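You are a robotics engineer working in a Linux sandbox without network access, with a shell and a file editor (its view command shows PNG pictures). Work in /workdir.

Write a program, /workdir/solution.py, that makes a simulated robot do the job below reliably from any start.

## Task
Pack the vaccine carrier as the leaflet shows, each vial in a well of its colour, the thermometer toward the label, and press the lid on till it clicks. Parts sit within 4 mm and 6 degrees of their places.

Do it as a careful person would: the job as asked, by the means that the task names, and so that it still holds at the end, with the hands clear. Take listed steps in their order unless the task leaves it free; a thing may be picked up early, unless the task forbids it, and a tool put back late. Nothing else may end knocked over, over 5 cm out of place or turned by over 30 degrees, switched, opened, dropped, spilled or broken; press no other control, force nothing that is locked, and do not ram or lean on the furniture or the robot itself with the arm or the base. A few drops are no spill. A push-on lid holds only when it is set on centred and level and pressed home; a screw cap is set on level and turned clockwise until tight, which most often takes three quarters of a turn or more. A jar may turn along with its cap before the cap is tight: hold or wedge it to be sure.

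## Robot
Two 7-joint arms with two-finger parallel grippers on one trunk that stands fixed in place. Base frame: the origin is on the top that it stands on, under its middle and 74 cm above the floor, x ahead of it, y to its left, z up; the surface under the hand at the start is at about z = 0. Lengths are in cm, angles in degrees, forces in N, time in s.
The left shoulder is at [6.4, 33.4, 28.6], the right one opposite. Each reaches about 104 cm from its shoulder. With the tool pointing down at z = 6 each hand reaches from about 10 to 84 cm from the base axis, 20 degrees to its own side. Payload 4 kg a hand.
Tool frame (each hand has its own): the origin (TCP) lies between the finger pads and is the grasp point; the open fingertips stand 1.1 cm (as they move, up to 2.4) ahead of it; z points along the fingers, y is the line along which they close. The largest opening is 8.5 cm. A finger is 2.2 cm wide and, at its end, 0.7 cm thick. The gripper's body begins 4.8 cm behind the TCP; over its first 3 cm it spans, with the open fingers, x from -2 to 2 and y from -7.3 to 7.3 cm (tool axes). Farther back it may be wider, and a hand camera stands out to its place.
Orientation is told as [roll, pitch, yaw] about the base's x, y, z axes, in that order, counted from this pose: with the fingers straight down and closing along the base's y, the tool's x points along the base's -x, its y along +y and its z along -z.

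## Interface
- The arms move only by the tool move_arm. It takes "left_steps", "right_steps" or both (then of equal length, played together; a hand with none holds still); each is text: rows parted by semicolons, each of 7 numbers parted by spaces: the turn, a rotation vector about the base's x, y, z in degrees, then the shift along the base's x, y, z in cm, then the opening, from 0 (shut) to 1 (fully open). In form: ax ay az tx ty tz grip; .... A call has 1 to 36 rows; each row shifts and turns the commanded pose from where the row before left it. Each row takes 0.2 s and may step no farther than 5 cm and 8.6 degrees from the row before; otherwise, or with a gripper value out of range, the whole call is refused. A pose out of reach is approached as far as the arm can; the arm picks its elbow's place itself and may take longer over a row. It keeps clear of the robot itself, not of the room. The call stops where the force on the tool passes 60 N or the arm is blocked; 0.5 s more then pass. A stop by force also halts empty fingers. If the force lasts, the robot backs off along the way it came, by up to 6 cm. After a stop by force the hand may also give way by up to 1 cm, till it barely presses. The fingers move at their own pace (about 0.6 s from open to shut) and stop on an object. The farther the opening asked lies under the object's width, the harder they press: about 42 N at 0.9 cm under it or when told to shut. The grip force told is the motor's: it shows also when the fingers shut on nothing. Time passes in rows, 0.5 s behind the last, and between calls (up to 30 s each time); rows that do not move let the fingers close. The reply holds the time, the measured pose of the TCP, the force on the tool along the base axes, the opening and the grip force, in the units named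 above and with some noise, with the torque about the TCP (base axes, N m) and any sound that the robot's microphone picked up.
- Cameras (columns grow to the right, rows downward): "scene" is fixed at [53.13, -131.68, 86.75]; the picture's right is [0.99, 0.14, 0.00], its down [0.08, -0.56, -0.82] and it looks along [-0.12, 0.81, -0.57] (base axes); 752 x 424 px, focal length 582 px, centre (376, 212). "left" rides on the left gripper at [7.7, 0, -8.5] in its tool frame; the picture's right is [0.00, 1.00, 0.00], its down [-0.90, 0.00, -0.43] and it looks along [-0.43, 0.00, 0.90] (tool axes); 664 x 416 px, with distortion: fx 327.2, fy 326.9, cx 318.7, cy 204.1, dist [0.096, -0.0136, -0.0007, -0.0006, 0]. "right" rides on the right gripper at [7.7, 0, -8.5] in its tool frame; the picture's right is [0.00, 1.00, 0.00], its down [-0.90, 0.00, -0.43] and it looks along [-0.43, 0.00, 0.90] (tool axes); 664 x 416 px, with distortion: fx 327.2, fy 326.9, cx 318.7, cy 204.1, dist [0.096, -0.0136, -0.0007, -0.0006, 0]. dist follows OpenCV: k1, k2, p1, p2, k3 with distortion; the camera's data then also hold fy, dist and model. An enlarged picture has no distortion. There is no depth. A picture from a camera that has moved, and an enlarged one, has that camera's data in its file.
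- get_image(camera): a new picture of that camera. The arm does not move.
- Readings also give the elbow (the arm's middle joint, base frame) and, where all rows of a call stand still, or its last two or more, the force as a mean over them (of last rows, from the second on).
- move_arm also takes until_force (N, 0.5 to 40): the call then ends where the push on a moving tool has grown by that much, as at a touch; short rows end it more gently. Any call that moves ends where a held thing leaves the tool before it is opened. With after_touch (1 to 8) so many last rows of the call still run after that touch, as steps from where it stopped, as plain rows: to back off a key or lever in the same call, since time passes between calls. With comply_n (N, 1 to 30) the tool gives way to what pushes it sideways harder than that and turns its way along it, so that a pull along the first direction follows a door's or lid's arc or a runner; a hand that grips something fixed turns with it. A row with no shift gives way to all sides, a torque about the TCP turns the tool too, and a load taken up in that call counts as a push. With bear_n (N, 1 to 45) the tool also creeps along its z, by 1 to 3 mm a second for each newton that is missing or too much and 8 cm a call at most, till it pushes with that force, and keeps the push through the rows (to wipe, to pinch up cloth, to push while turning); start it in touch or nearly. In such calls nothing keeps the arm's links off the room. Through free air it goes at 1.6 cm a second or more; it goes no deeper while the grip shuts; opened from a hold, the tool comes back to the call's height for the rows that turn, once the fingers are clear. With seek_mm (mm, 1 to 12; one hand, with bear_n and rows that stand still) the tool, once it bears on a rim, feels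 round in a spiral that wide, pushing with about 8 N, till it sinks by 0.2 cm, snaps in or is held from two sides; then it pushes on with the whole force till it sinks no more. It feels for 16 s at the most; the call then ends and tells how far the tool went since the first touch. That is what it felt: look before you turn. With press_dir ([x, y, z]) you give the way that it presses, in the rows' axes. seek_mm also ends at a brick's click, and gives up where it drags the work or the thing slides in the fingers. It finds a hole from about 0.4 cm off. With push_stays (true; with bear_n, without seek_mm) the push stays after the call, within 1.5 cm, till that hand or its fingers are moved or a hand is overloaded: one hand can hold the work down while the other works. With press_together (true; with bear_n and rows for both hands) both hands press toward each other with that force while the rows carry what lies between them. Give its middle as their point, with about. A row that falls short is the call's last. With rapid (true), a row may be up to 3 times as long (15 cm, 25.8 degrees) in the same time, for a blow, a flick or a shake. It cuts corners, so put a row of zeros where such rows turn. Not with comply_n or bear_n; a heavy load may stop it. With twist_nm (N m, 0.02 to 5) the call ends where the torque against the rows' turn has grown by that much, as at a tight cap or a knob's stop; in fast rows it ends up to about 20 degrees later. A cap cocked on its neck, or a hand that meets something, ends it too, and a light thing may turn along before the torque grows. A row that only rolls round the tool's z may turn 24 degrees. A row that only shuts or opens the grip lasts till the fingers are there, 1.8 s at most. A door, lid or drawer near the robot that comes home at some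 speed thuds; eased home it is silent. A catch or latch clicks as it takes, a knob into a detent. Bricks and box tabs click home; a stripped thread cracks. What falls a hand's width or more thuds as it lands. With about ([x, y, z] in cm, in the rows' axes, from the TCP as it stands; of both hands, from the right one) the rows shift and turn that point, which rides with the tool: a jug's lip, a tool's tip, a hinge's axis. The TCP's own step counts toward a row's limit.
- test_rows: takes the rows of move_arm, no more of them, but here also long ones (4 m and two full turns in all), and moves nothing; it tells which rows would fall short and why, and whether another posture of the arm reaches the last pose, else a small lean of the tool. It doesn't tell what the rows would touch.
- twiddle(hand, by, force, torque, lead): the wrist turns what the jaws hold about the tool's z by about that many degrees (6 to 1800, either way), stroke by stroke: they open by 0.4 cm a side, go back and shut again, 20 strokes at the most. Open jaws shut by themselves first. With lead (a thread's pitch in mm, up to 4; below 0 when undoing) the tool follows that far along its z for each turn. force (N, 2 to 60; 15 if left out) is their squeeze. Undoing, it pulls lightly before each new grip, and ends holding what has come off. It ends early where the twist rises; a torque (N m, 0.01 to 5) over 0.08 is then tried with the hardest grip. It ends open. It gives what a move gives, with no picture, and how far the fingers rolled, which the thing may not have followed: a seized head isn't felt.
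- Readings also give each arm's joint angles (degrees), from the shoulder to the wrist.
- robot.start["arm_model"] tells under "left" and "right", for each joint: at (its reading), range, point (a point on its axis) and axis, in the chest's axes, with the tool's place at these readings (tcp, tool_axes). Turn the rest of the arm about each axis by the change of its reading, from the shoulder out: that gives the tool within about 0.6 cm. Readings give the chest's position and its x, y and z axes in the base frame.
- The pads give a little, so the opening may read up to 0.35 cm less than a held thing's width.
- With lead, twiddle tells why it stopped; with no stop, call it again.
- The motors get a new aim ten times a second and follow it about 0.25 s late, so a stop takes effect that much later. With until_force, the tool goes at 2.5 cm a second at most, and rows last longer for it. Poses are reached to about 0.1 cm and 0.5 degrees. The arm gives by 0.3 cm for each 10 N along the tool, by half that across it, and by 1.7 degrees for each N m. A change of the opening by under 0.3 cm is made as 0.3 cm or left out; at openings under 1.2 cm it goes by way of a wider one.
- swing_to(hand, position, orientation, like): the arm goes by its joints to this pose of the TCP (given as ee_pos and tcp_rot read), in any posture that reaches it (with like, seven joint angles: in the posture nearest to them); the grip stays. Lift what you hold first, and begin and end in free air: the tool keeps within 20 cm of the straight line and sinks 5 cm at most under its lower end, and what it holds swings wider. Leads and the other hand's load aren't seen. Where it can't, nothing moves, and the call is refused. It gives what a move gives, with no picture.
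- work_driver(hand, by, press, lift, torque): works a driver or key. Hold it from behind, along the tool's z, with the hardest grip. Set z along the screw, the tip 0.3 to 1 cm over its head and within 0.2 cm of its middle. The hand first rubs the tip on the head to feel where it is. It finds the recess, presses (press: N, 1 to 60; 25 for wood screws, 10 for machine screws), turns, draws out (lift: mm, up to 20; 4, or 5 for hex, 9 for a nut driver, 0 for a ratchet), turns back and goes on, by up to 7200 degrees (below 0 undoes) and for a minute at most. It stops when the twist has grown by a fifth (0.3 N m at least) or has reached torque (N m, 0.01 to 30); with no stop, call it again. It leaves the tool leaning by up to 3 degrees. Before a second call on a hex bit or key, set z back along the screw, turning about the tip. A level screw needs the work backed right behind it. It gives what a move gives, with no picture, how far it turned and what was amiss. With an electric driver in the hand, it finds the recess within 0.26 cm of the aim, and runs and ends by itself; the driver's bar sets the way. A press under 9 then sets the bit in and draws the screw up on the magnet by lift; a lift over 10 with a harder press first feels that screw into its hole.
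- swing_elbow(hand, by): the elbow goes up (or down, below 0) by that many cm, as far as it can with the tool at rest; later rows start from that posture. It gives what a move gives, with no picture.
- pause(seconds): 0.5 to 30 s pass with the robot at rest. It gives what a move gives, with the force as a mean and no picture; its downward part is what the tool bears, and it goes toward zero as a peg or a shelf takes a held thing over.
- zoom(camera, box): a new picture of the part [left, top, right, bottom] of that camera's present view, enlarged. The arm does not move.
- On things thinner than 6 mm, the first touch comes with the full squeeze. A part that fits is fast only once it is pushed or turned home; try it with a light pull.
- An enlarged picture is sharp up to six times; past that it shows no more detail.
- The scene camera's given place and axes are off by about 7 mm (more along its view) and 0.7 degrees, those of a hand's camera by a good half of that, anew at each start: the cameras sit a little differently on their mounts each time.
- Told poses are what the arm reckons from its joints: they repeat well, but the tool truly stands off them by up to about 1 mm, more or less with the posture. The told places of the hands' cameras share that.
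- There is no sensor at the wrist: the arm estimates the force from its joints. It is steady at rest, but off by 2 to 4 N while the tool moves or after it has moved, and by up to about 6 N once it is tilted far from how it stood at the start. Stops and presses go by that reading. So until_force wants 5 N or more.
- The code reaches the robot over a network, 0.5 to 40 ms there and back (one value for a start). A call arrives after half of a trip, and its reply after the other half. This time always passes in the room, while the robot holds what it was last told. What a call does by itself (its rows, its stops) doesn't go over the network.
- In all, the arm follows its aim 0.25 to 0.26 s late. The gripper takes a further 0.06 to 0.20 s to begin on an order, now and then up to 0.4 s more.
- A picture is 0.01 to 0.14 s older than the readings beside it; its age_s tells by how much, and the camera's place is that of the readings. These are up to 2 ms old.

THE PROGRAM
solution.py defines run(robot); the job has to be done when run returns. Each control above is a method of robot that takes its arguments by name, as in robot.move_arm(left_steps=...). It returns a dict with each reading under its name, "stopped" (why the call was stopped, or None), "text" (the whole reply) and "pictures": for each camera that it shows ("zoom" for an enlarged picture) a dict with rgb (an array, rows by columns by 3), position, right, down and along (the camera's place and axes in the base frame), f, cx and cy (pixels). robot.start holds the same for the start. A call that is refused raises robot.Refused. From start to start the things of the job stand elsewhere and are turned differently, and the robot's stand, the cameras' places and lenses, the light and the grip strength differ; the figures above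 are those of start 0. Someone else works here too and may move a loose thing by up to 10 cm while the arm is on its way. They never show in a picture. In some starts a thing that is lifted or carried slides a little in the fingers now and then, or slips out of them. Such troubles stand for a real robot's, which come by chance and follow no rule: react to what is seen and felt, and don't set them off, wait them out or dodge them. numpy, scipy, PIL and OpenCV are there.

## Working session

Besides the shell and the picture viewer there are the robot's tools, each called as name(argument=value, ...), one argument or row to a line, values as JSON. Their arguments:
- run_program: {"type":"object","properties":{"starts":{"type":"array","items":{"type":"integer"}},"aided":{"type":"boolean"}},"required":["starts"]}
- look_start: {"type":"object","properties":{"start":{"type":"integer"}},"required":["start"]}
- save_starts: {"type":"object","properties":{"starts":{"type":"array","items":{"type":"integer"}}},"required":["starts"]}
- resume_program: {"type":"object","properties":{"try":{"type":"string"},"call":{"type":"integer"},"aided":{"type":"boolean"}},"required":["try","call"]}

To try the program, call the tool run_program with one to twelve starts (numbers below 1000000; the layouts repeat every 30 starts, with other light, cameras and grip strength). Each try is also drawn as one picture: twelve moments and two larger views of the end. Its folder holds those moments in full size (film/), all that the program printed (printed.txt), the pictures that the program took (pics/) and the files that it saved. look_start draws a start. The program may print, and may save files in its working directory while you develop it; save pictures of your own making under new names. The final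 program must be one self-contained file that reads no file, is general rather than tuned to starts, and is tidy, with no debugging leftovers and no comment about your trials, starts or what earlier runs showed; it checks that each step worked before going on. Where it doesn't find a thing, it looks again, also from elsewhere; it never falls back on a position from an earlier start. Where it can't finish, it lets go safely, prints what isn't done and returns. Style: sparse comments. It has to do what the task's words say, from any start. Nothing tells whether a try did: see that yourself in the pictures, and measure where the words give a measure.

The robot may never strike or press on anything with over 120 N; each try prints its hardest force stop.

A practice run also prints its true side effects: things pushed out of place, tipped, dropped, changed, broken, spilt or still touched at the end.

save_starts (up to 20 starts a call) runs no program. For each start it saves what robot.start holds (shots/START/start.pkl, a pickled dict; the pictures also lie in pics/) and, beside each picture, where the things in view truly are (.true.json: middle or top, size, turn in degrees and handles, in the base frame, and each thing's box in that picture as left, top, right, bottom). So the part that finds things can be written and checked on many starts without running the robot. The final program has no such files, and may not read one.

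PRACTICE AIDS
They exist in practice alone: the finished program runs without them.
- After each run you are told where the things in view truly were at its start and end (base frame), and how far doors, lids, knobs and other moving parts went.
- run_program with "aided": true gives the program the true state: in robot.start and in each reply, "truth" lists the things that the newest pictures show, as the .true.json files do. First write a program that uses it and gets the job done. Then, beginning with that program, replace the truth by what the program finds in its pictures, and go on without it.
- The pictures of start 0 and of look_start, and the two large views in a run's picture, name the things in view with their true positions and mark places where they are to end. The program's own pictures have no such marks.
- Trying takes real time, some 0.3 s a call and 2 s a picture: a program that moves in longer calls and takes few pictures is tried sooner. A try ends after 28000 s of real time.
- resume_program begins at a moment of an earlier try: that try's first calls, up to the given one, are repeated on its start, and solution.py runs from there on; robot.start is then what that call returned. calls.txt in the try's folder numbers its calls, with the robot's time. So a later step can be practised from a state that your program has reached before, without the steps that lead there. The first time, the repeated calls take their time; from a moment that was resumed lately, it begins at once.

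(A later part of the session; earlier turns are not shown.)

```bash
cd /workdir/dev; ls; wc -l a_core.py b_vision.py c_things.py d_table.py e_plan.py f_job.py; cat a_core.py
```

```text
a.txt
a_core.py
b.txt
b_vision.py
ba.py
bak1
bak2
bak3
bak4
bak5
build.py
c_things.py
c_things_v1.txt
cal3.npy
chk.py
d_table.py
e_plan.py
e_plan_v1.txt
ed.py
ex1.py
ex2.py
ex_base.py
f_job.py
f_job_v1.txt
foam.pkl
foam2.pkl
foam_audits.pkl
foam_rows.pkl
foamcases.pkl
grid.py
h.py
lay.py
lay2.py
lg.py
m1.png
m2.png
m3.png
m_car.py
m_col.py
m_ins.py
m_room.py
m_room2.py
meas.py
mont.py
mounts.pkl
o1.txt
o2.txt
old
plot_lay.py
sl.py
sm.py
t1.py
t10.py
t11.py
t12.py
t13.py
t14.py
t15.py
t16.py
t17.py
t18.py
t19.py
t2.py
t20.py
t21.py
t22.py
t23.py
t24.py
t25.py
t26.py
t27.py
t28.py
t29.py
t3.py
t30.py
t31.py
t32.py
t33.py
t34.py
t35.py
t36.py
t37.py
t38.py
t39.py
t4.py
t40.py
t41.py
t42.py
t43.py
t44.py
t45.py
t46.py
t47.py
t48.py
t49.py
t5.py
t50.py
t51.py
t52.py
t53.py
t54.py
t55.py
t56.py
t57.py
t58.py
t59.py
t6.py
t60.py
t61.py
t62.py
t63.py
t64.py
t65.py
t66.py
t7.py
t8.py
t9.py
t_aided.py
t_base.py
t_drop.py
t_exp1.py
t_exp10.py
t_exp2.py
t_exp3.py
t_exp4.py
t_exp5.py
t_exp6.py
t_exp7.py
t_exp8.py
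t_exp9.py
t_foam.py
t_foam2.py
t_foam3.py
t_survey.py
unused.py
v1.py
z_dev.py
  382 a_core.py
  293 b_vision.py
  147 c_things.py
  235 d_table.py
  270 e_plan.py
  523 f_job.py
 1850 total
"""Packs the vaccine carrier as its leaflet shows: four ice packs, the insert, four vials, the
thermometer, the foam pad and the lid. Lengths are in cm, angles in degrees, poses 4x4 matrices."""
import heapq
import itertools
from contextlib import suppress
from dataclasses import dataclass, replace
from functools import lru_cache, partial

import cv2
import numpy as np
from scipy.ndimage import distance_transform_edt, gaussian_filter1d
from scipy.spatial import ConvexHull
from scipy.spatial.transform import Rotation


class Setback(Exception):
    """A step went wrong and may be tried anew."""


# ---------------------------------------------------------------- poses

def shift(x=0.0, y=0.0, z=0.0):
    T = np.eye(4)
    T[:3, 3] = x, y, z
    return T


def turn(x=0.0, y=0.0, z=0.0):
    T = np.eye(4)
    T[:3, :3] = cv2.Rodrigues(np.radians([x, y, z]).astype(float))[0]
    return T


def inv(T):
    return np.linalg.inv(T)


def carry(T, points):
    return np.asarray(points, float) @ T[:3, :3].T + T[:3, 3]


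def unit(v):
    return v / np.maximum(np.linalg.norm(v, axis=-1, keepdims=True), 1e-9)


def wrap(angle, period=360.0):
    return (angle + period / 2) % period - period / 2


def heading(v):
    return np.degrees(np.arctan2(v[1], v[0]))


def included_angle(a, b, opposite):
    return np.degrees(np.arccos((a ** 2 + b ** 2 - opposite ** 2) / (2 * a * b)))


def rotvec(T):
    return Rotation.from_matrix(T[:3, :3]).as_rotvec(degrees=True)


def tilt_of(T):
    return np.degrees(np.arccos(np.clip(T[2, 2], -1, 1)))


def apart(A, B):
    return np.linalg.norm(A[:3, 3] - B[:3, 3]), np.linalg.norm(rotvec(A @ inv(B)))


def spread(A, B):
    return np.linalg.norm(A[:2, 3] - B[:2, 3])


def at_height(T, z):
    return shift(z=z - T[2, 3]) @ T


def level(T):
    return shift(*T[:3, 3]) @ turn(z=heading(T[:3, 0]))


def quarter_turns(T):
    return [T @ turn(z=a) for a in range(0, 360, 90)]


DOWN = np.diag([-1.0, 1.0, -1.0, 1.0])


def tool(yaw, lean=0.0):
    """Fingers down; a positive lean tips the wrist away from the camera's side."""
    return turn(z=yaw) @ turn(y=lean) @ DOWN


def yaw_of(T):
    return heading(T[:3, 1]) - 90


# ---------------------------------------------------------------- solids

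@dataclass(eq=False)
class Block:
    """A box with its upright edges rounded by `corner` and the others by `edge`. A hole is no
    solid: it is the patch that interrupts its colour."""
    pose: np.ndarray
    half: tuple
    corner: float = 0.0
    edge: float = 0.0
    colour: str = None
    hole: bool = False

    def moved(self, T):
        return replace(self, pose=T @ self.pose)

    def local(self, points):
        return (points - self.pose[:3, 3]) @ self.pose[:3, :3]

    def distance(self, points):
        q = np.abs(self.local(points)) - self.half
        flat = q[..., :2] + self.corner
        side = np.linalg.norm(np.maximum(flat, 0), axis=-1) + np.minimum(flat.max(-1), 0) - self.corner
        return np.hypot(np.maximum(side, 0), np.maximum(q[..., 2], 0)) + np.minimum(np.maximum(side, q[..., 2]), 0)

    def hull(self):
        around, up = np.radians(np.meshgrid(np.arange(5, 360, 10), [-89, -65, -45, -25, -1, 1, 25, 45, 65, 89]))
        flat = np.stack([np.cos(around), np.sin(around), 0 * up], -1).reshape(-1, 3)
        up = up.reshape(-1, 1)
        core = np.subtract(self.half, [self.corner, self.corner, self.edge]) * np.sign(flat + up * [0, 0, 1])
        rounding = flat * (self.corner - self.edge * (1 - np.cos(up))) + self.edge * np.sin(up) * [0, 0, 1]
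        return carry(self.pose, core + rounding)

    def skin(self, gap=1.5):
        axes = [np.linspace(-h, h, int(2 * h / gap) + 2) for h in self.half]
        points = np.array(list(itertools.product(*axes)))
        points = points[(np.abs(points) >= np.array(self.half) - 1e-6).any(1)]
        core = np.array(self.half[:2]) - self.corner
        inner = np.clip(points[:, :2], -core, core)
        out = points[:, :2] - inner
        points[:, :2] = inner + unit(out) * np.minimum(np.linalg.norm(out, axis=1), self.corner)[:, None]
        return carry(self.pose, points)


def block(length, width, low, high, x=0.0, y=0.0, **style):
    return Block(shift(x, y, (low + high) / 2), (length / 2, width / 2, (high - low) / 2), **style)


def cylinder(radius, low, high, x=0.0, y=0.0, **style):
    return block(2 * radius, 2 * radius, low, high, x, y, corner=radius, **style)


def placed(blocks, T):
    return [b.moved(T) for b in blocks]


def clearance(points, obstacles, enough=6.0):
    low, high, room = points.min(0), points.max(0), enough
    for b in obstacles:
        reach = np.abs(b.pose[:3, :3]) @ b.half + room
        if not b.hole and (b.pose[:3, 3] + reach > low).all() and (b.pose[:3, 3] - reach < high).all():
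            room = min(room, b.distance(points).min())
            if room < -0.5:
                break
    return room


def hits(blocks, eye, rays):
    """For each block and ray, how far from the eye the ray enters the block (inf if it misses)."""
    poses = np.array([b.pose for b in blocks])
    half, corner = np.array([b.half for b in blocks])[:, None], np.array([[b.corner] for b in blocks])
    p, d = (eye - poses[:, None, :3, 3]) @ poses[:, :3, :3], rays @ poses[:, :3, :3] + 1e-9
    a, b = (-half - p) / d, (half - p) / d
    enter, leave = np.minimum(a, b).max(2), np.maximum(a, b).min(2)
    p, d, core = p[..., :2], d[..., :2], half[..., :2] - corner[..., None]
    at = p + enter[..., None] * d
    rounded, q = (np.abs(at) > core).all(2) & (corner > 0), p - np.sign(at) * core
    pace, nearest = (d * d).sum(2), -(q * d).sum(2)
    root = np.sqrt(np.maximum(nearest ** 2 - pace * ((q * q).sum(2) - corner ** 2), 0))
    enter = np.where(rounded, np.maximum(enter, (nearest - root) / pace), enter)
    leave = np.where(rounded, np.minimum(leave, (nearest + root) / pace), leave)
    return np.where((enter < leave) & (leave > 0), enter, np.inf)


# ---------------------------------------------------------------- the robot

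FULL_OPENING = 8.5
UPPER_ARM, FOREARM, WRIST = 42.08, 31.43, 30.95
MAST = [cylinder(5.0, 0, 7.5), block(19, 5.4, 7.5, 11, x=-2.7),
        cylinder(2.4, 0, 66).moved(shift(z=10) @ turn(y=-15)), block(14, 16, 76, 94, x=-13)]
HAND_BODY = np.vstack([b.skin(2.0) for b in (
    cylinder(3.8, -14, -6.5), cylinder(4.8, -36, -14), block(4, 3.6, -11.5, -7.2, x=8.4),
    block(5, 9, -19, -15, x=6.5), block(3, 4, -14, -8, x=-4.6))])


def tip_depth(opening):
    """How far the fingertips stand ahead of the TCP."""
    return 1.1 + np.sqrt(5.75 ** 2 - (opening / 2 - 0.565) ** 2) - 4.4


def finger_outline(opening):
    """Rows of half width, distance from the middle and depth along the back of a finger."""
    tip, pad = tip_depth(opening), opening / 2
    return np.array([[1.1, pad, tip], [1.1, pad + 0.7, tip], [1.1, pad + 0.8, tip - 1.8], [1.3, pad + 1.6, tip - 3.7],
                     [1.3, pad + 3.0, tip - 4.6], [0.9, 6.1 + 0.14 * opening, -6.5], [0.9, 6.1 + 0.14 * opening, -8.5]])


def finger_hulls(opening):
    """Convex pieces that cover the fingers as the hand's camera sees them."""
    tip, pad = tip_depth(opening), opening / 2
    outline = finger_outline(opening)
    pieces = [outline[:4], [*outline[3:6] + [0.5, 0, 0], [1.95, pad, tip - 3.9], [1.95, 0.8, -6.5]]]
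    pieces[0] = [*pieces[0], [1.1, pad, tip - 3.9]]
    return [np.vstack([np.multiply(piece, [sx, sy, 1]) for sx in (1, -1)]) for piece in pieces for sy in (1, -1)]


@lru_cache
def hand_points(opening):
    outline = finger_outline(opening)
    t = np.linspace(0, len(outline) - 1, 3 * len(outline) - 2)
    back = np.column_stack([np.interp(t, np.arange(len(outline)), c) for c in outline.T])
    link = np.linspace([1.95, opening / 2 + 1.2, tip_depth(opening) - 4.0], [1.95, 2.0, -7.7], 4)
    quarter = np.vstack([back, link, back * [0, 1, 1]])
    return np.vstack([quarter * [sx, sy, 1] for sx in (1, -1) for sy in (1, -1)] + [HAND_BODY])


def camera_pose(picture):
    T = shift(*picture['position'])
    T[:3, :3] = Rotation.from_matrix(np.transpose([picture[k] for k in ('right', 'down', 'along')])).as_matrix()
    return T


def straight(A, B, step=4.5, twist=8.0):
    gap, angle = apart(A, B)
    count = max(1, int(np.ceil(max(gap / step, angle / twist))))
    w, path = rotvec(B @ inv(A)), []
    for t in np.linspace(0, 1, count + 1)[1:]:
        T = turn(*(w * t)) @ A
        T[:3, 3] = A[:3, 3] + t * (B[:3, 3] - A[:3, 3])
        path.append(T)
    return path


class Arm:
    def __init__(self, robot, side):
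        self.robot, self.side = robot, side
        self.sign = 1 if side == 'right' else -1
        self.shoulder = np.add(robot.start['chest position'], robot.start['arm_model'][side]['point'][1])
        x, y, z = self.shoulder
        self.base = [cylinder(5.2, 0, z - 8, x, y), cylinder(7.0, z - 8, z + 42, x, y)]
        self.opening = FULL_OPENING
        self.mount, self.calibrated, self.table_colour = np.eye(4), False, None
        self.heard, self.dropped, self.failed_grasps = '', False, []
        self.note(robot.start)
        self.lens = inv(self.pose) @ camera_pose(robot.start['pictures'][side])

    def note(self, reply):
        key = self.side + '_'
        self.pose = shift(*reply[key + 'ee_pos']) @ DOWN
        self.pose[:3, :3] = Rotation.from_euler('xyz', reply[key + 'tcp_rot'], degrees=True).as_matrix() @ DOWN[:3, :3]
        self.joints = np.array(reply[key + 'joint angles'])
        self.force = np.array(reply[key + 'contact_force'])
        self.width, self.squeeze = reply[key + 'grip_width'], reply[key + 'grasp_force']
        self.heard += reply['text']
        self.elbows = getattr(self, 'elbows', []) + [reply[key + 'elbow']]  #D
        self.dropped |= 'left the tool' in (reply['stopped'] or '')
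        return reply['stopped']

    def posture(self, T):
        """Bearing of the wrist, shoulder, elbow and wrist bend and wrist roll with the elbow up; None beyond reach."""
        d = T[:3, 3] - WRIST * T[:3, 2] - self.shoulder
        span = np.linalg.norm(d)
        if not UPPER_ARM - FOREARM + 1 < span < UPPER_ARM + FOREARM:
            return None
        elbow = 180 - included_angle(UPPER_ARM, FOREARM, span)
        lift = np.degrees(np.arccos(d[2] / span)) - included_angle(UPPER_ARM, span, FOREARM)
        M = inv(turn(z=heading(d)) @ turn(y=lift + elbow)) @ T
        return heading(d), lift, elbow, tilt_of(M), -heading([-M[2, 0], M[2, 1]]) % 360

    def slack(self, T):
        """Degrees by which the tightest joint stays clear of its stop."""
        posture = self.posture(T)
        if posture is None:
            return -90.0
        _, _, elbow, bend, roll = posture
        return min(145 - elbow, elbow - 12, 117 - bend, bend - 10, 162 - abs(roll - 180))

    def route(self, A, B, turning=None):
        """Poses from A to B that keep the wrist within its range and away from the shoulder.
        `turning` confines the hand's turn to that stretch of the way."""
        ends = []
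        for T in (A, B):
            d = T[:3, 3] - WRIST * T[:3, 2] - self.shoulder
            bearing, posture = heading(d), self.posture(T)
            roll = posture[4] if posture else (yaw_of(T) - bearing) % 360
            if T is self.pose:
                roll += 360 * round((180 + self.sign * self.joints[6] - roll) / 360)
            yaw = bearing + roll + wrap(yaw_of(T) - bearing - roll)
            ends.append((d, bearing, yaw, rotvec(turn(z=-yaw) @ T @ DOWN)))
        (d0, a0, yaw0, w0), (d1, a1, yaw1, w1) = ends
        r0, r1 = np.hypot(*d0[:2]), np.hypot(*d1[:2])

        def along(t):
            if abs(a1 - a0) > 80:
                bearing, radius = a0 + t * (a1 - a0), r0 + t * (r1 - r0)
            else:
                d = d0 + t * (d1 - d0)
                bearing, radius = heading(d), max(np.hypot(*d[:2]), min(r0, r1))
            s = np.interp(t, turning, (0, 1)) if turning else t
            yaw = yaw0 + s * (yaw1 - yaw0) if turning else bearing + (yaw0 - a0) * (1 - s) + (yaw1 - a1) * s
            T = turn(z=yaw) @ turn(*(w0 + s * (w1 - w0))) @ DOWN
            T[:3, 3] = self.shoulder + radius * turn(z=bearing)[:3, 0] + WRIST * T[:3, 2]
            T[2, 3] = A[2, 3] + t * (B[2, 3] - A[2, 3])
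            return T

        t = np.linspace(0, 1, 25)
        coarse = [along(x) for x in t]
        cost = np.cumsum([0] + [max(*np.divide(apart(P, Q), (4.0, 7.5)), 1e-6) for P, Q in zip(coarse, coarse[1:])])
        return [along(x) for x in np.interp(np.linspace(0, cost[-1], int(cost[-1]) + 2)[1:], cost, t)]

    def rows(self, path, start):
        steps = ([*rotvec(B @ inv(A)), *(B[:3, 3] - A[:3, 3]), self.opening / FULL_OPENING]
                 for A, B in zip([start] + path, path))
        return {self.side + '_steps': '; '.join(' '.join(f'{x:.4f}' for x in row) for row in steps)}

    def play(self, path, start, **guards):
        """Plays the poses in one call and returns why the arm was stopped, if it was."""
        return self.note(self.robot.move_arm(**self.rows(path, start), **guards))

    def follow(self, path, **guards):
        for first in range(0, len(path), 30):
            part = path[first:first + 30]
            part = straight(self.pose, part[0], 4.8, 8.4) + part[1:]
            stopped = self.play(part[:36], self.pose, **guards)
            if stopped:
                return stopped
            gap, angle = apart(self.pose, part[-1])
            if gap > 1.5 or angle > 5:
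                log('   short', gap, angle, self.pose[:3, 3], part[-1][:3, 3], self.joints.round(), np.round(self.posture(part[-1]) or 0))  #D
                return 'fell short'
        return None

    def line(self, T, step=4.0, **guards):
        return self.follow(straight(self.pose, T, step), **guards)

    def settle(self, T, gap=0.04, angle=0.3):
        for _ in range(3):
            off = apart(self.pose, T)
            if off[0] < gap and off[1] < angle:
                break
            stopped = self.line(T)
            if stopped:
                return stopped
        return None

    def set_fingers(self, opening):
        self.opening = float(np.clip(opening, 0, FULL_OPENING))
        stopped = self.follow([self.pose] * 2)
        self.dropped = False
        return stopped

    def swing(self, T):
        """Goes by the joints to a pose whose tool lies in the arm's plane, and ends with the elbow up."""
        bearing, lift, elbow, bend, roll = self.posture(T)
        like = np.array([self.sign * bearing, lift, 0, elbow, 0, bend, self.sign * (roll - 180)])
        angles = Rotation.from_matrix((T @ DOWN)[:3, :3]).as_euler('xyz', degrees=True)
        return self.note(self.robot.swing_to(hand=self.side, position=T[:3, 3].tolist(),
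                                             orientation=angles.tolist(), like=like.tolist()))

    def polar(self, bearing, radius, height, roll=180.0, outward=0.0):
        """The pose with the wrist at this bearing and radius and the fingers tipped outward."""
        T = turn(z=bearing) @ turn(y=-outward) @ tool(roll)
        wrist = [*self.shoulder[:2], height + WRIST] + radius * turn(z=bearing)[:3, 0]
        return shift(*(wrist + WRIST * T[:3, 2])) @ T

    def failures_at(self, grasp):
        return sum(np.less(apart(grasp, failed), (2, 20)).all() for failed in self.failed_grasps)

    def look(self):
        return View(self.robot.get_image(camera=self.side)['pictures'][self.side], self)

    def reaches(self, path):
        with suppress(self.robot.Refused):
            return 'every row is in reach' in self.robot.test_rows(**self.rows(path, self.pose))['text']
        return False
```

```bash
cd /workdir/dev; cat b_vision.py
```

```text
# ---------------------------------------------------------------- seeing

def ramp(x, low, high):
    return np.clip((x - low) / (high - low), 0, 1)


def colour_maps(rgb, table):
    """How much each pixel looks like each paint, judged against the colour of the table."""
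    tone = np.log(rgb / table + 0.03)
    red, blue = tone[..., 0] - tone[..., 1] + 0.04, tone[..., 2] - tone[..., 1] - 0.05
    return {
        'ice': (ramp(-red, 0.04, 0.15) * ramp(blue, -0.1, -0.03) * ramp(-blue, -0.36, -0.24)
                * ramp(tone[..., 2], -1.2, -0.9)),
        'blue': ramp(blue, 0.18, 0.38) * ramp(-red, 0.05, 0.2),
        'red': ramp(red, 0.25, 0.65),
        'green': ramp(np.minimum(-red, -blue), 0.1, 0.32),
        'yellow': ramp(-blue, 0.2, 0.5) * ramp(red, -0.2, -0.05) * ramp(-red, -0.55, -0.4),
        'light': tone.min(2) / 0.5,
        'dark': -np.clip(tone.max(2), -0.9, 0.1) / 0.4}


def sample(image, pixels):
    return cv2.remap(image, pixels.astype(np.float32), None, cv2.INTER_LINEAR, borderValue=0)


def commonest(pixels):
    colour = np.median(pixels, axis=0)
    for share in (0.4, 0.25, 0.15):
        off = np.abs(np.log((pixels + 1) / colour)).max(1)
        colour = np.median(pixels[off <= max(share, np.percentile(off, 10))], axis=0)
    return colour.astype(np.float32)


class View:
    def __init__(self, picture, arm):
        self.arm, self.tool, self.raw = arm, arm.pose, picture['rgb']
        self.focal = np.array([picture['f'], picture.get('fy', picture['f'])])
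        self.centre = np.array([picture['cx'], picture['cy']]) - 0.5
        self.dist = np.array(picture.get('dist', np.zeros(5)), float)
        self.rgb = cv2.GaussianBlur(self.raw.astype(np.float32), (0, 0), 0.7)
        if arm.table_colour is None:
            arm.table_colour = commonest(self.rgb[:280:4, ::4].reshape(-1, 3))
        self.paint = colour_maps(self.rgb, arm.table_colour)
        fingers = [carry(self.tool, hull) for hull in finger_hulls(arm.width)]
        self.clear = self.without(np.ones(self.raw.shape[:2], np.float32), fingers, 5 if arm.calibrated else 25)

    def without(self, mask, hulls, margin):
        rest = np.ones_like(mask)
        for hull in hulls:
            cv2.fillConvexPoly(rest, cv2.convexHull(self.project(hull).astype(np.int32)), 0)
        return mask * cv2.erode(rest, np.ones((margin, margin), np.uint8))

    @property
    def pose(self):
        return self.tool @ self.arm.lens @ self.arm.mount

    @property
    def eye(self):
        return self.pose[:3, 3]

    def project(self, points):
        q = carry(inv(self.pose), points)
        x, y = np.moveaxis(np.clip(q[..., :2] / np.maximum(q[..., 2:], 1e-3), -1.6, 1.6), -1, 0)
        k1, k2, p1, p2, k3 = self.dist
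        r = x * x + y * y
        gain = 1 + r * (k1 + r * (k2 + r * k3))
        bent = [x * gain + 2 * p1 * x * y + p2 * (r + 2 * x * x), y * gain + p1 * (r + 2 * y * y) + 2 * p2 * x * y]
        return np.stack(bent, -1) * self.focal + self.centre

    def rays(self, pixels):
        flat = cv2.undistortPoints(((pixels - self.centre) / self.focal)[:, None], np.eye(3), self.dist)[:, 0]
        return unit(np.column_stack([flat, np.ones(len(flat))]) @ self.pose[:3, :3].T)

    def shows(self, points, solids=()):
        shown = sample(self.clear, self.project(points)[None])[0] > 0.99
        solids = [s for s in solids if not s.hole]
        if solids:
            depth = np.linalg.norm(points - self.eye, axis=1)
            shown &= hits(solids, self.eye, unit(points - self.eye)).min(0) > depth - 0.6
        return shown

    def bounds(self, shape, points, out, others):
        """At which of these outline points the shape's colour is to be seen ending."""
        others = [s for s in others if s is not shape and not s.hole]
        if not others:
            return np.ones(len(points), bool)
        rays = unit(np.vstack([points - 0.1 * out, points + 0.25 * out]) - self.eye)
        inside, outside = np.split(hits([shape, *others], self.eye, rays), 2, axis=1)
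        alike = np.array([s.colour == shape.colour for s in others])
        depth = np.linalg.norm(points - self.eye, axis=1)
        covered = inside[1:][~alike].min(0, initial=np.inf) < np.minimum(inside[0], depth) - 0.05
        behind = outside[1:].min(0)
        merged = np.isinf(behind) if shape.hole else alike[outside[1:].argmin(0)] & np.isfinite(behind)
        return ~covered & ~merged & (behind > depth - 0.6)

    def outline(self, shape):
        """Points along the block's silhouette, and unit vectors that point out of it."""
        cloud = shape.hull()
        q = carry(inv(self.pose), cloud)
        flat = self.focal * q[:, :2] / np.maximum(q[:, 2:], 1.0)
        ring = cv2.convexHull(flat.astype(np.float32), returnPoints=False).ravel()
        ring = np.append(ring, ring[0])
        length = np.cumsum([0, *np.linalg.norm(np.diff(flat[ring], axis=0), axis=1) + 1e-6])
        count = int(np.clip(length[-1] / 4, 16, 160))
        at = np.interp((np.arange(count) + 0.5) / count * length[-1], length, np.arange(len(ring)))
        a, b = cloud[ring[at.astype(int)]], cloud[ring[at.astype(int) + 1]]
        out = unit(np.cross(unit(a - self.eye), unit(b - a)))
        out *= np.sign(out @ (self.eye - shape.pose[:3, 3]))[:, None]
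        return a + (at % 1)[:, None] * (b - a), out

    def likeness(self, shape, pixels, points):
        """How much the pixels look like the shape. A dark face is told from shadows by its own tone,
        and a raised one by being lighter than its sides and the shade around them."""
        if shape.colour == 'raised':
            tone = np.median(sample(self.rgb, self.project(carry(shape.pose, 0.3 * np.eye(3)))[None])[0].sum(1))
            return ramp(sample(self.rgb, pixels).sum(2) / (tone + 1), 0.85, 1.0)
        if shape.colour != 'dark':
            return sample(self.paint[shape.colour], pixels)
        core = np.maximum(np.subtract(shape.half, 1.3), 0)
        inner = self.project(carry(shape.pose, np.clip(shape.local(points), -core, core)))
        tone = sample(self.rgb, inner[None])[0]
        tone = (tone + np.median(tone, axis=0)) / 2
        off = np.abs(np.log((sample(self.rgb, pixels) + 5) / (tone[:, None] + 5))).max(2)
        return np.exp(-(off / 0.2) ** 2) * ramp(sample(self.paint['dark'], inner[None]).T, 0.1, 0.5)

    def edges(self, shapes, solids, reach):
        """For the visible outline points of the coloured shapes: point, outward direction, cm to
        the nearest fitting edge in the picture (NaN for none) and pixels per cm."""
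        found = [np.zeros((0, 8))]
        for shape in (s for s in shapes if s.colour):
            points, out = self.outline(shape)
            shown = self.shows(points)
            if shape.colour == 'dark':
                # Where the side below a dark face shows, the two cannot be told apart.
                shown &= out @ shape.pose[:3, 2] > -0.07
            if shown.any():
                shown &= self.bounds(shape, points, out, [*shapes, *solids])
            if not shown.any():
                continue
            points, out = points[shown], out[shown]
            at = self.project(points)
            step = (self.project(points + 0.01 * out) - at) / 0.01
            scale = np.linalg.norm(step, axis=1)
            span = max(3, int(reach * np.median(scale)))
            offsets = np.arange(-span - 2, span + 2.1, 0.5)
            pixels = at[:, None] + offsets[:, None] * unit(step)[:, None]
            paint, clear = self.likeness(shape, pixels, points), sample(self.clear, pixels) > 0.99
            drop = (paint[:, :-8] - paint[:, 8:]) * (-1 if shape.hole else 1) * clear[:, :-8] * clear[:, 8:]
            slope = np.linalg.norm(gaussian_filter1d(sample(self.rgb, pixels), 1.0, axis=1, order=1), axis=2)
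            before, peak, after = slope[:, 3:-5], slope[:, 4:-4], slope[:, 5:-3]
            merit = np.minimum(drop, 0.8) * (peak >= np.maximum(before, after)) * peak ** 0.3 * (drop > 0.3)
            best = (merit / (1 + (offsets[4:-4] / span) ** 2)).argmax(1)
            pick = np.arange(len(best)), best
            bend = np.minimum(before[pick] - 2 * peak[pick] + after[pick], -1e-6)
            gap = (offsets[4 + best] + 0.25 * (before[pick] - after[pick]) / bend) / scale
            found.append(np.column_stack([points, out, np.where(merit[pick] > 0, gap, np.nan), scale]))
        return np.vstack(found)


def painted(colour, patch, half, views, solids, facing=0.3):
    """For each view that sees it, how much the rectangle round this pose's z axis shows the paint."""
    ticks = np.linspace(-1, 1, 9)
    points = carry(patch, [[x * half[0], y * half[1], 0] for x in ticks for y in ticks])
    shares = []
    for view in views:
        shown = view.shows(points, solids)
        if unit(view.eye - patch[:3, 3]) @ patch[:3, 2] > facing and shown.mean() > 0.4:
            shares.append(sample(view.paint[colour], view.project(points[shown])[None]).mean())
    return shares


def twist(x):
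    return shift(*x[:3]) @ turn(*x[3:])


def leverage(edges, frame):
    """How far each outline point moves outward for a unit twist in this frame."""
    points, out = carry(inv(frame), edges[:, :3]), edges[:, 3:6] @ frame[:3, :3]
    return np.hstack([out, np.radians(np.cross(points, out))])


def solve(rows, edges, so_far, doubt, reach):
    """The robust least-squares step that closes the gaps; `doubt` is the spread of each unknown."""
    good = ~np.isnan(edges[:, 6])
    rows, gap, scale = rows[good], edges[good, 6], edges[good, 7]
    stiffness, step = 1 / np.square(np.maximum(doubt, 1e-5)), np.zeros(len(doubt))
    for share in (1.0, 0.6, 0.4, 0.25, 0.25):
        miss = (gap - rows @ step) * scale / np.maximum(0.7, share * reach * scale)
        weighted = rows.T * (scale / (1 + miss ** 2)) ** 2
        step = np.linalg.solve(weighted @ rows + np.diag(stiffness), weighted @ gap - stiffness * so_far)
    return step


def agreeing(edges):
    return np.abs(edges[:, 6] * edges[:, 7]) < np.maximum(1.3, 0.06 * edges[:, 7])


@dataclass
class Fit:
    pose: np.ndarray
    seen: np.ndarray
    agreed: np.ndarray

    @property
    def support(self):
        return self.agreed.sum() / max(self.seen.sum(), 12)

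    @property
    def weight(self):
        return self.agreed.sum() / (self.seen.sum() + 30)


REACHES = (1.2, 0.8, 0.5, 0.25, 0.12, 0.1)


def fit(shapes, pose, views, doubt, solids=(), frame=None, reaches=REACHES):
    """Moves the shapes, by twists in `frame`, until their outlines lie on the pictures' edges."""
    frame = level(pose) if frame is None else frame
    x, T = np.zeros(6), pose
    for reach in reaches:
        edges = np.vstack([view.edges(placed(shapes, T), solids, reach) for view in views])
        x += solve(leverage(edges, frame @ shift(*x[:3])), edges, x, np.array(doubt), reach)
        T = frame @ twist(x) @ inv(frame) @ pose
    last = [view.edges(placed(shapes, T), solids, 0.1) for view in views]
    return Fit(T, np.array([len(e) for e in last]), np.array([agreeing(e).sum() for e in last]))


def calibrate(arm, shapes, pose, views, solids):
    """Finds how the camera truly sits on the hand from views of one standing thing."""
    x, doubt = np.zeros(12), np.array([3, 3, 0, 0, 0, 10, 0.4, 0.4, 0.4, 0.7, 0.7, 0.7])
    for reach in REACHES:
        edges = [view.edges(placed(shapes, pose @ twist(x[:6])), solids, reach) for view in views]
        rows = np.vstack([np.hstack([leverage(e, pose @ shift(*x[:3])), -leverage(e, view.pose)])
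                          for e, view in zip(edges, views)])
        x += solve(rows, np.vstack(edges), x, doubt, reach)
        arm.mount = twist(x[6:])
    return fit(shapes, pose @ twist(x[:6]), views, STANDING, solids, reaches=REACHES[-2:])


STANDING, TUMBLED = (3, 3, 0, 0, 0, 20), (3, 3, 2, 20, 20, 20)
CELL = 0.4


def stencil(shape, size):
    """Weights that answer to the block's footprint against the strip around it."""
    corners = (shape.hull()[:, :2] / CELL + size // 2) * 16
    inside = cv2.fillConvexPoly(np.zeros((size, size), np.uint8), cv2.convexHull(corners.astype(np.int32)), 1, shift=4)
    around = cv2.dilate(inside, cv2.getStructuringElement(cv2.MORPH_ELLIPSE, (5, 5))) - inside
    return (inside / inside.sum() - around / around.sum()).astype(np.float32) * (-1 if shape.hole else 1)


def likely_places(shapes, views, middle, radius, yaws, count, solids=()):
    """Where, and how turned, these shapes would best explain the colours that the solids leave unexplained."""
    shapes = [s for s in shapes if s.colour and np.ptp(s.hull()[:, :2], axis=0).min() > 0.1]
    ticks = np.arange(-radius, radius, CELL)
    x, y = np.meshgrid(middle[0] + ticks, middle[1] + ticks)
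    plans = []
    for shape in shapes:
        top = np.stack([x, y, np.full_like(x, middle[2] + shape.hull()[:, 2].max())], -1)
        known = [s.hull() for s in solids if s.colour == shape.colour and not s.hole]
        layers = sum(sample(np.dstack([np.clip(view.paint[shape.colour], 0, 1) * free, free]), view.project(top))
                     for view in views for free in [view.without(view.clear, known, 5)])
        plans.append(layers[..., 0] / (layers[..., 1] + 0.3))
    size = 2 * int(max(np.linalg.norm(s.hull()[:, :2], axis=1).max() for s in shapes) / CELL + 4) + 1
    scores = np.array([sum(cv2.filter2D(plan, -1, stencil(shape.moved(turn(z=yaw)), size))
                           for shape, plan in zip(shapes, plans)) for yaw in yaws]) / len(shapes)
    best, places = scores.max(0), []
    while len(places) < count and best.max() > 0.08:
        row, column = np.unravel_index(best.argmax(), best.shape)
        places.append(shift(x[row, column], y[row, column], middle[2]) @ turn(z=yaws[scores[:, row, column].argmax()]))
        cv2.circle(best, (int(column), int(row)), 5, 0, -1)
    return places


def landmarks(views):
    """Points of printed detail, placed in space by matching them between pictures."""
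    sift, matcher, marked, points = cv2.SIFT_create(900), cv2.BFMatcher(), [], [np.zeros((0, 3))]
    for view in views:
        keys, marks = sift.detectAndCompute(cv2.cvtColor(view.raw, cv2.COLOR_RGB2GRAY), view.clear.astype(np.uint8))
        if len(keys) > 2:
            marked.append((view.eye, view.rays(np.array([k.pt for k in keys])), marks))
    for (p, rays_p, marks_p), (q, rays_q, marks_q) in itertools.combinations(marked, 2):
        pairs = [m for m, n in matcher.knnMatch(marks_p, marks_q, k=2) if m.distance < 0.8 * n.distance]
        if pairs:
            u, v = rays_p[[m.queryIdx for m in pairs]], rays_q[[m.trainIdx for m in pairs]]
            across = np.cross(u, v)
            sine = np.linalg.norm(across, axis=1) + 1e-9
            depth = (np.cross(q - p, v) * across).sum(1) / sine ** 2
            meeting = (np.abs(across @ (q - p)) < 0.25 * sine) & (sine > 0.12) & (depth > 10)
            points.append((p + depth[:, None] * u)[meeting])
    return np.vstack(points)
```

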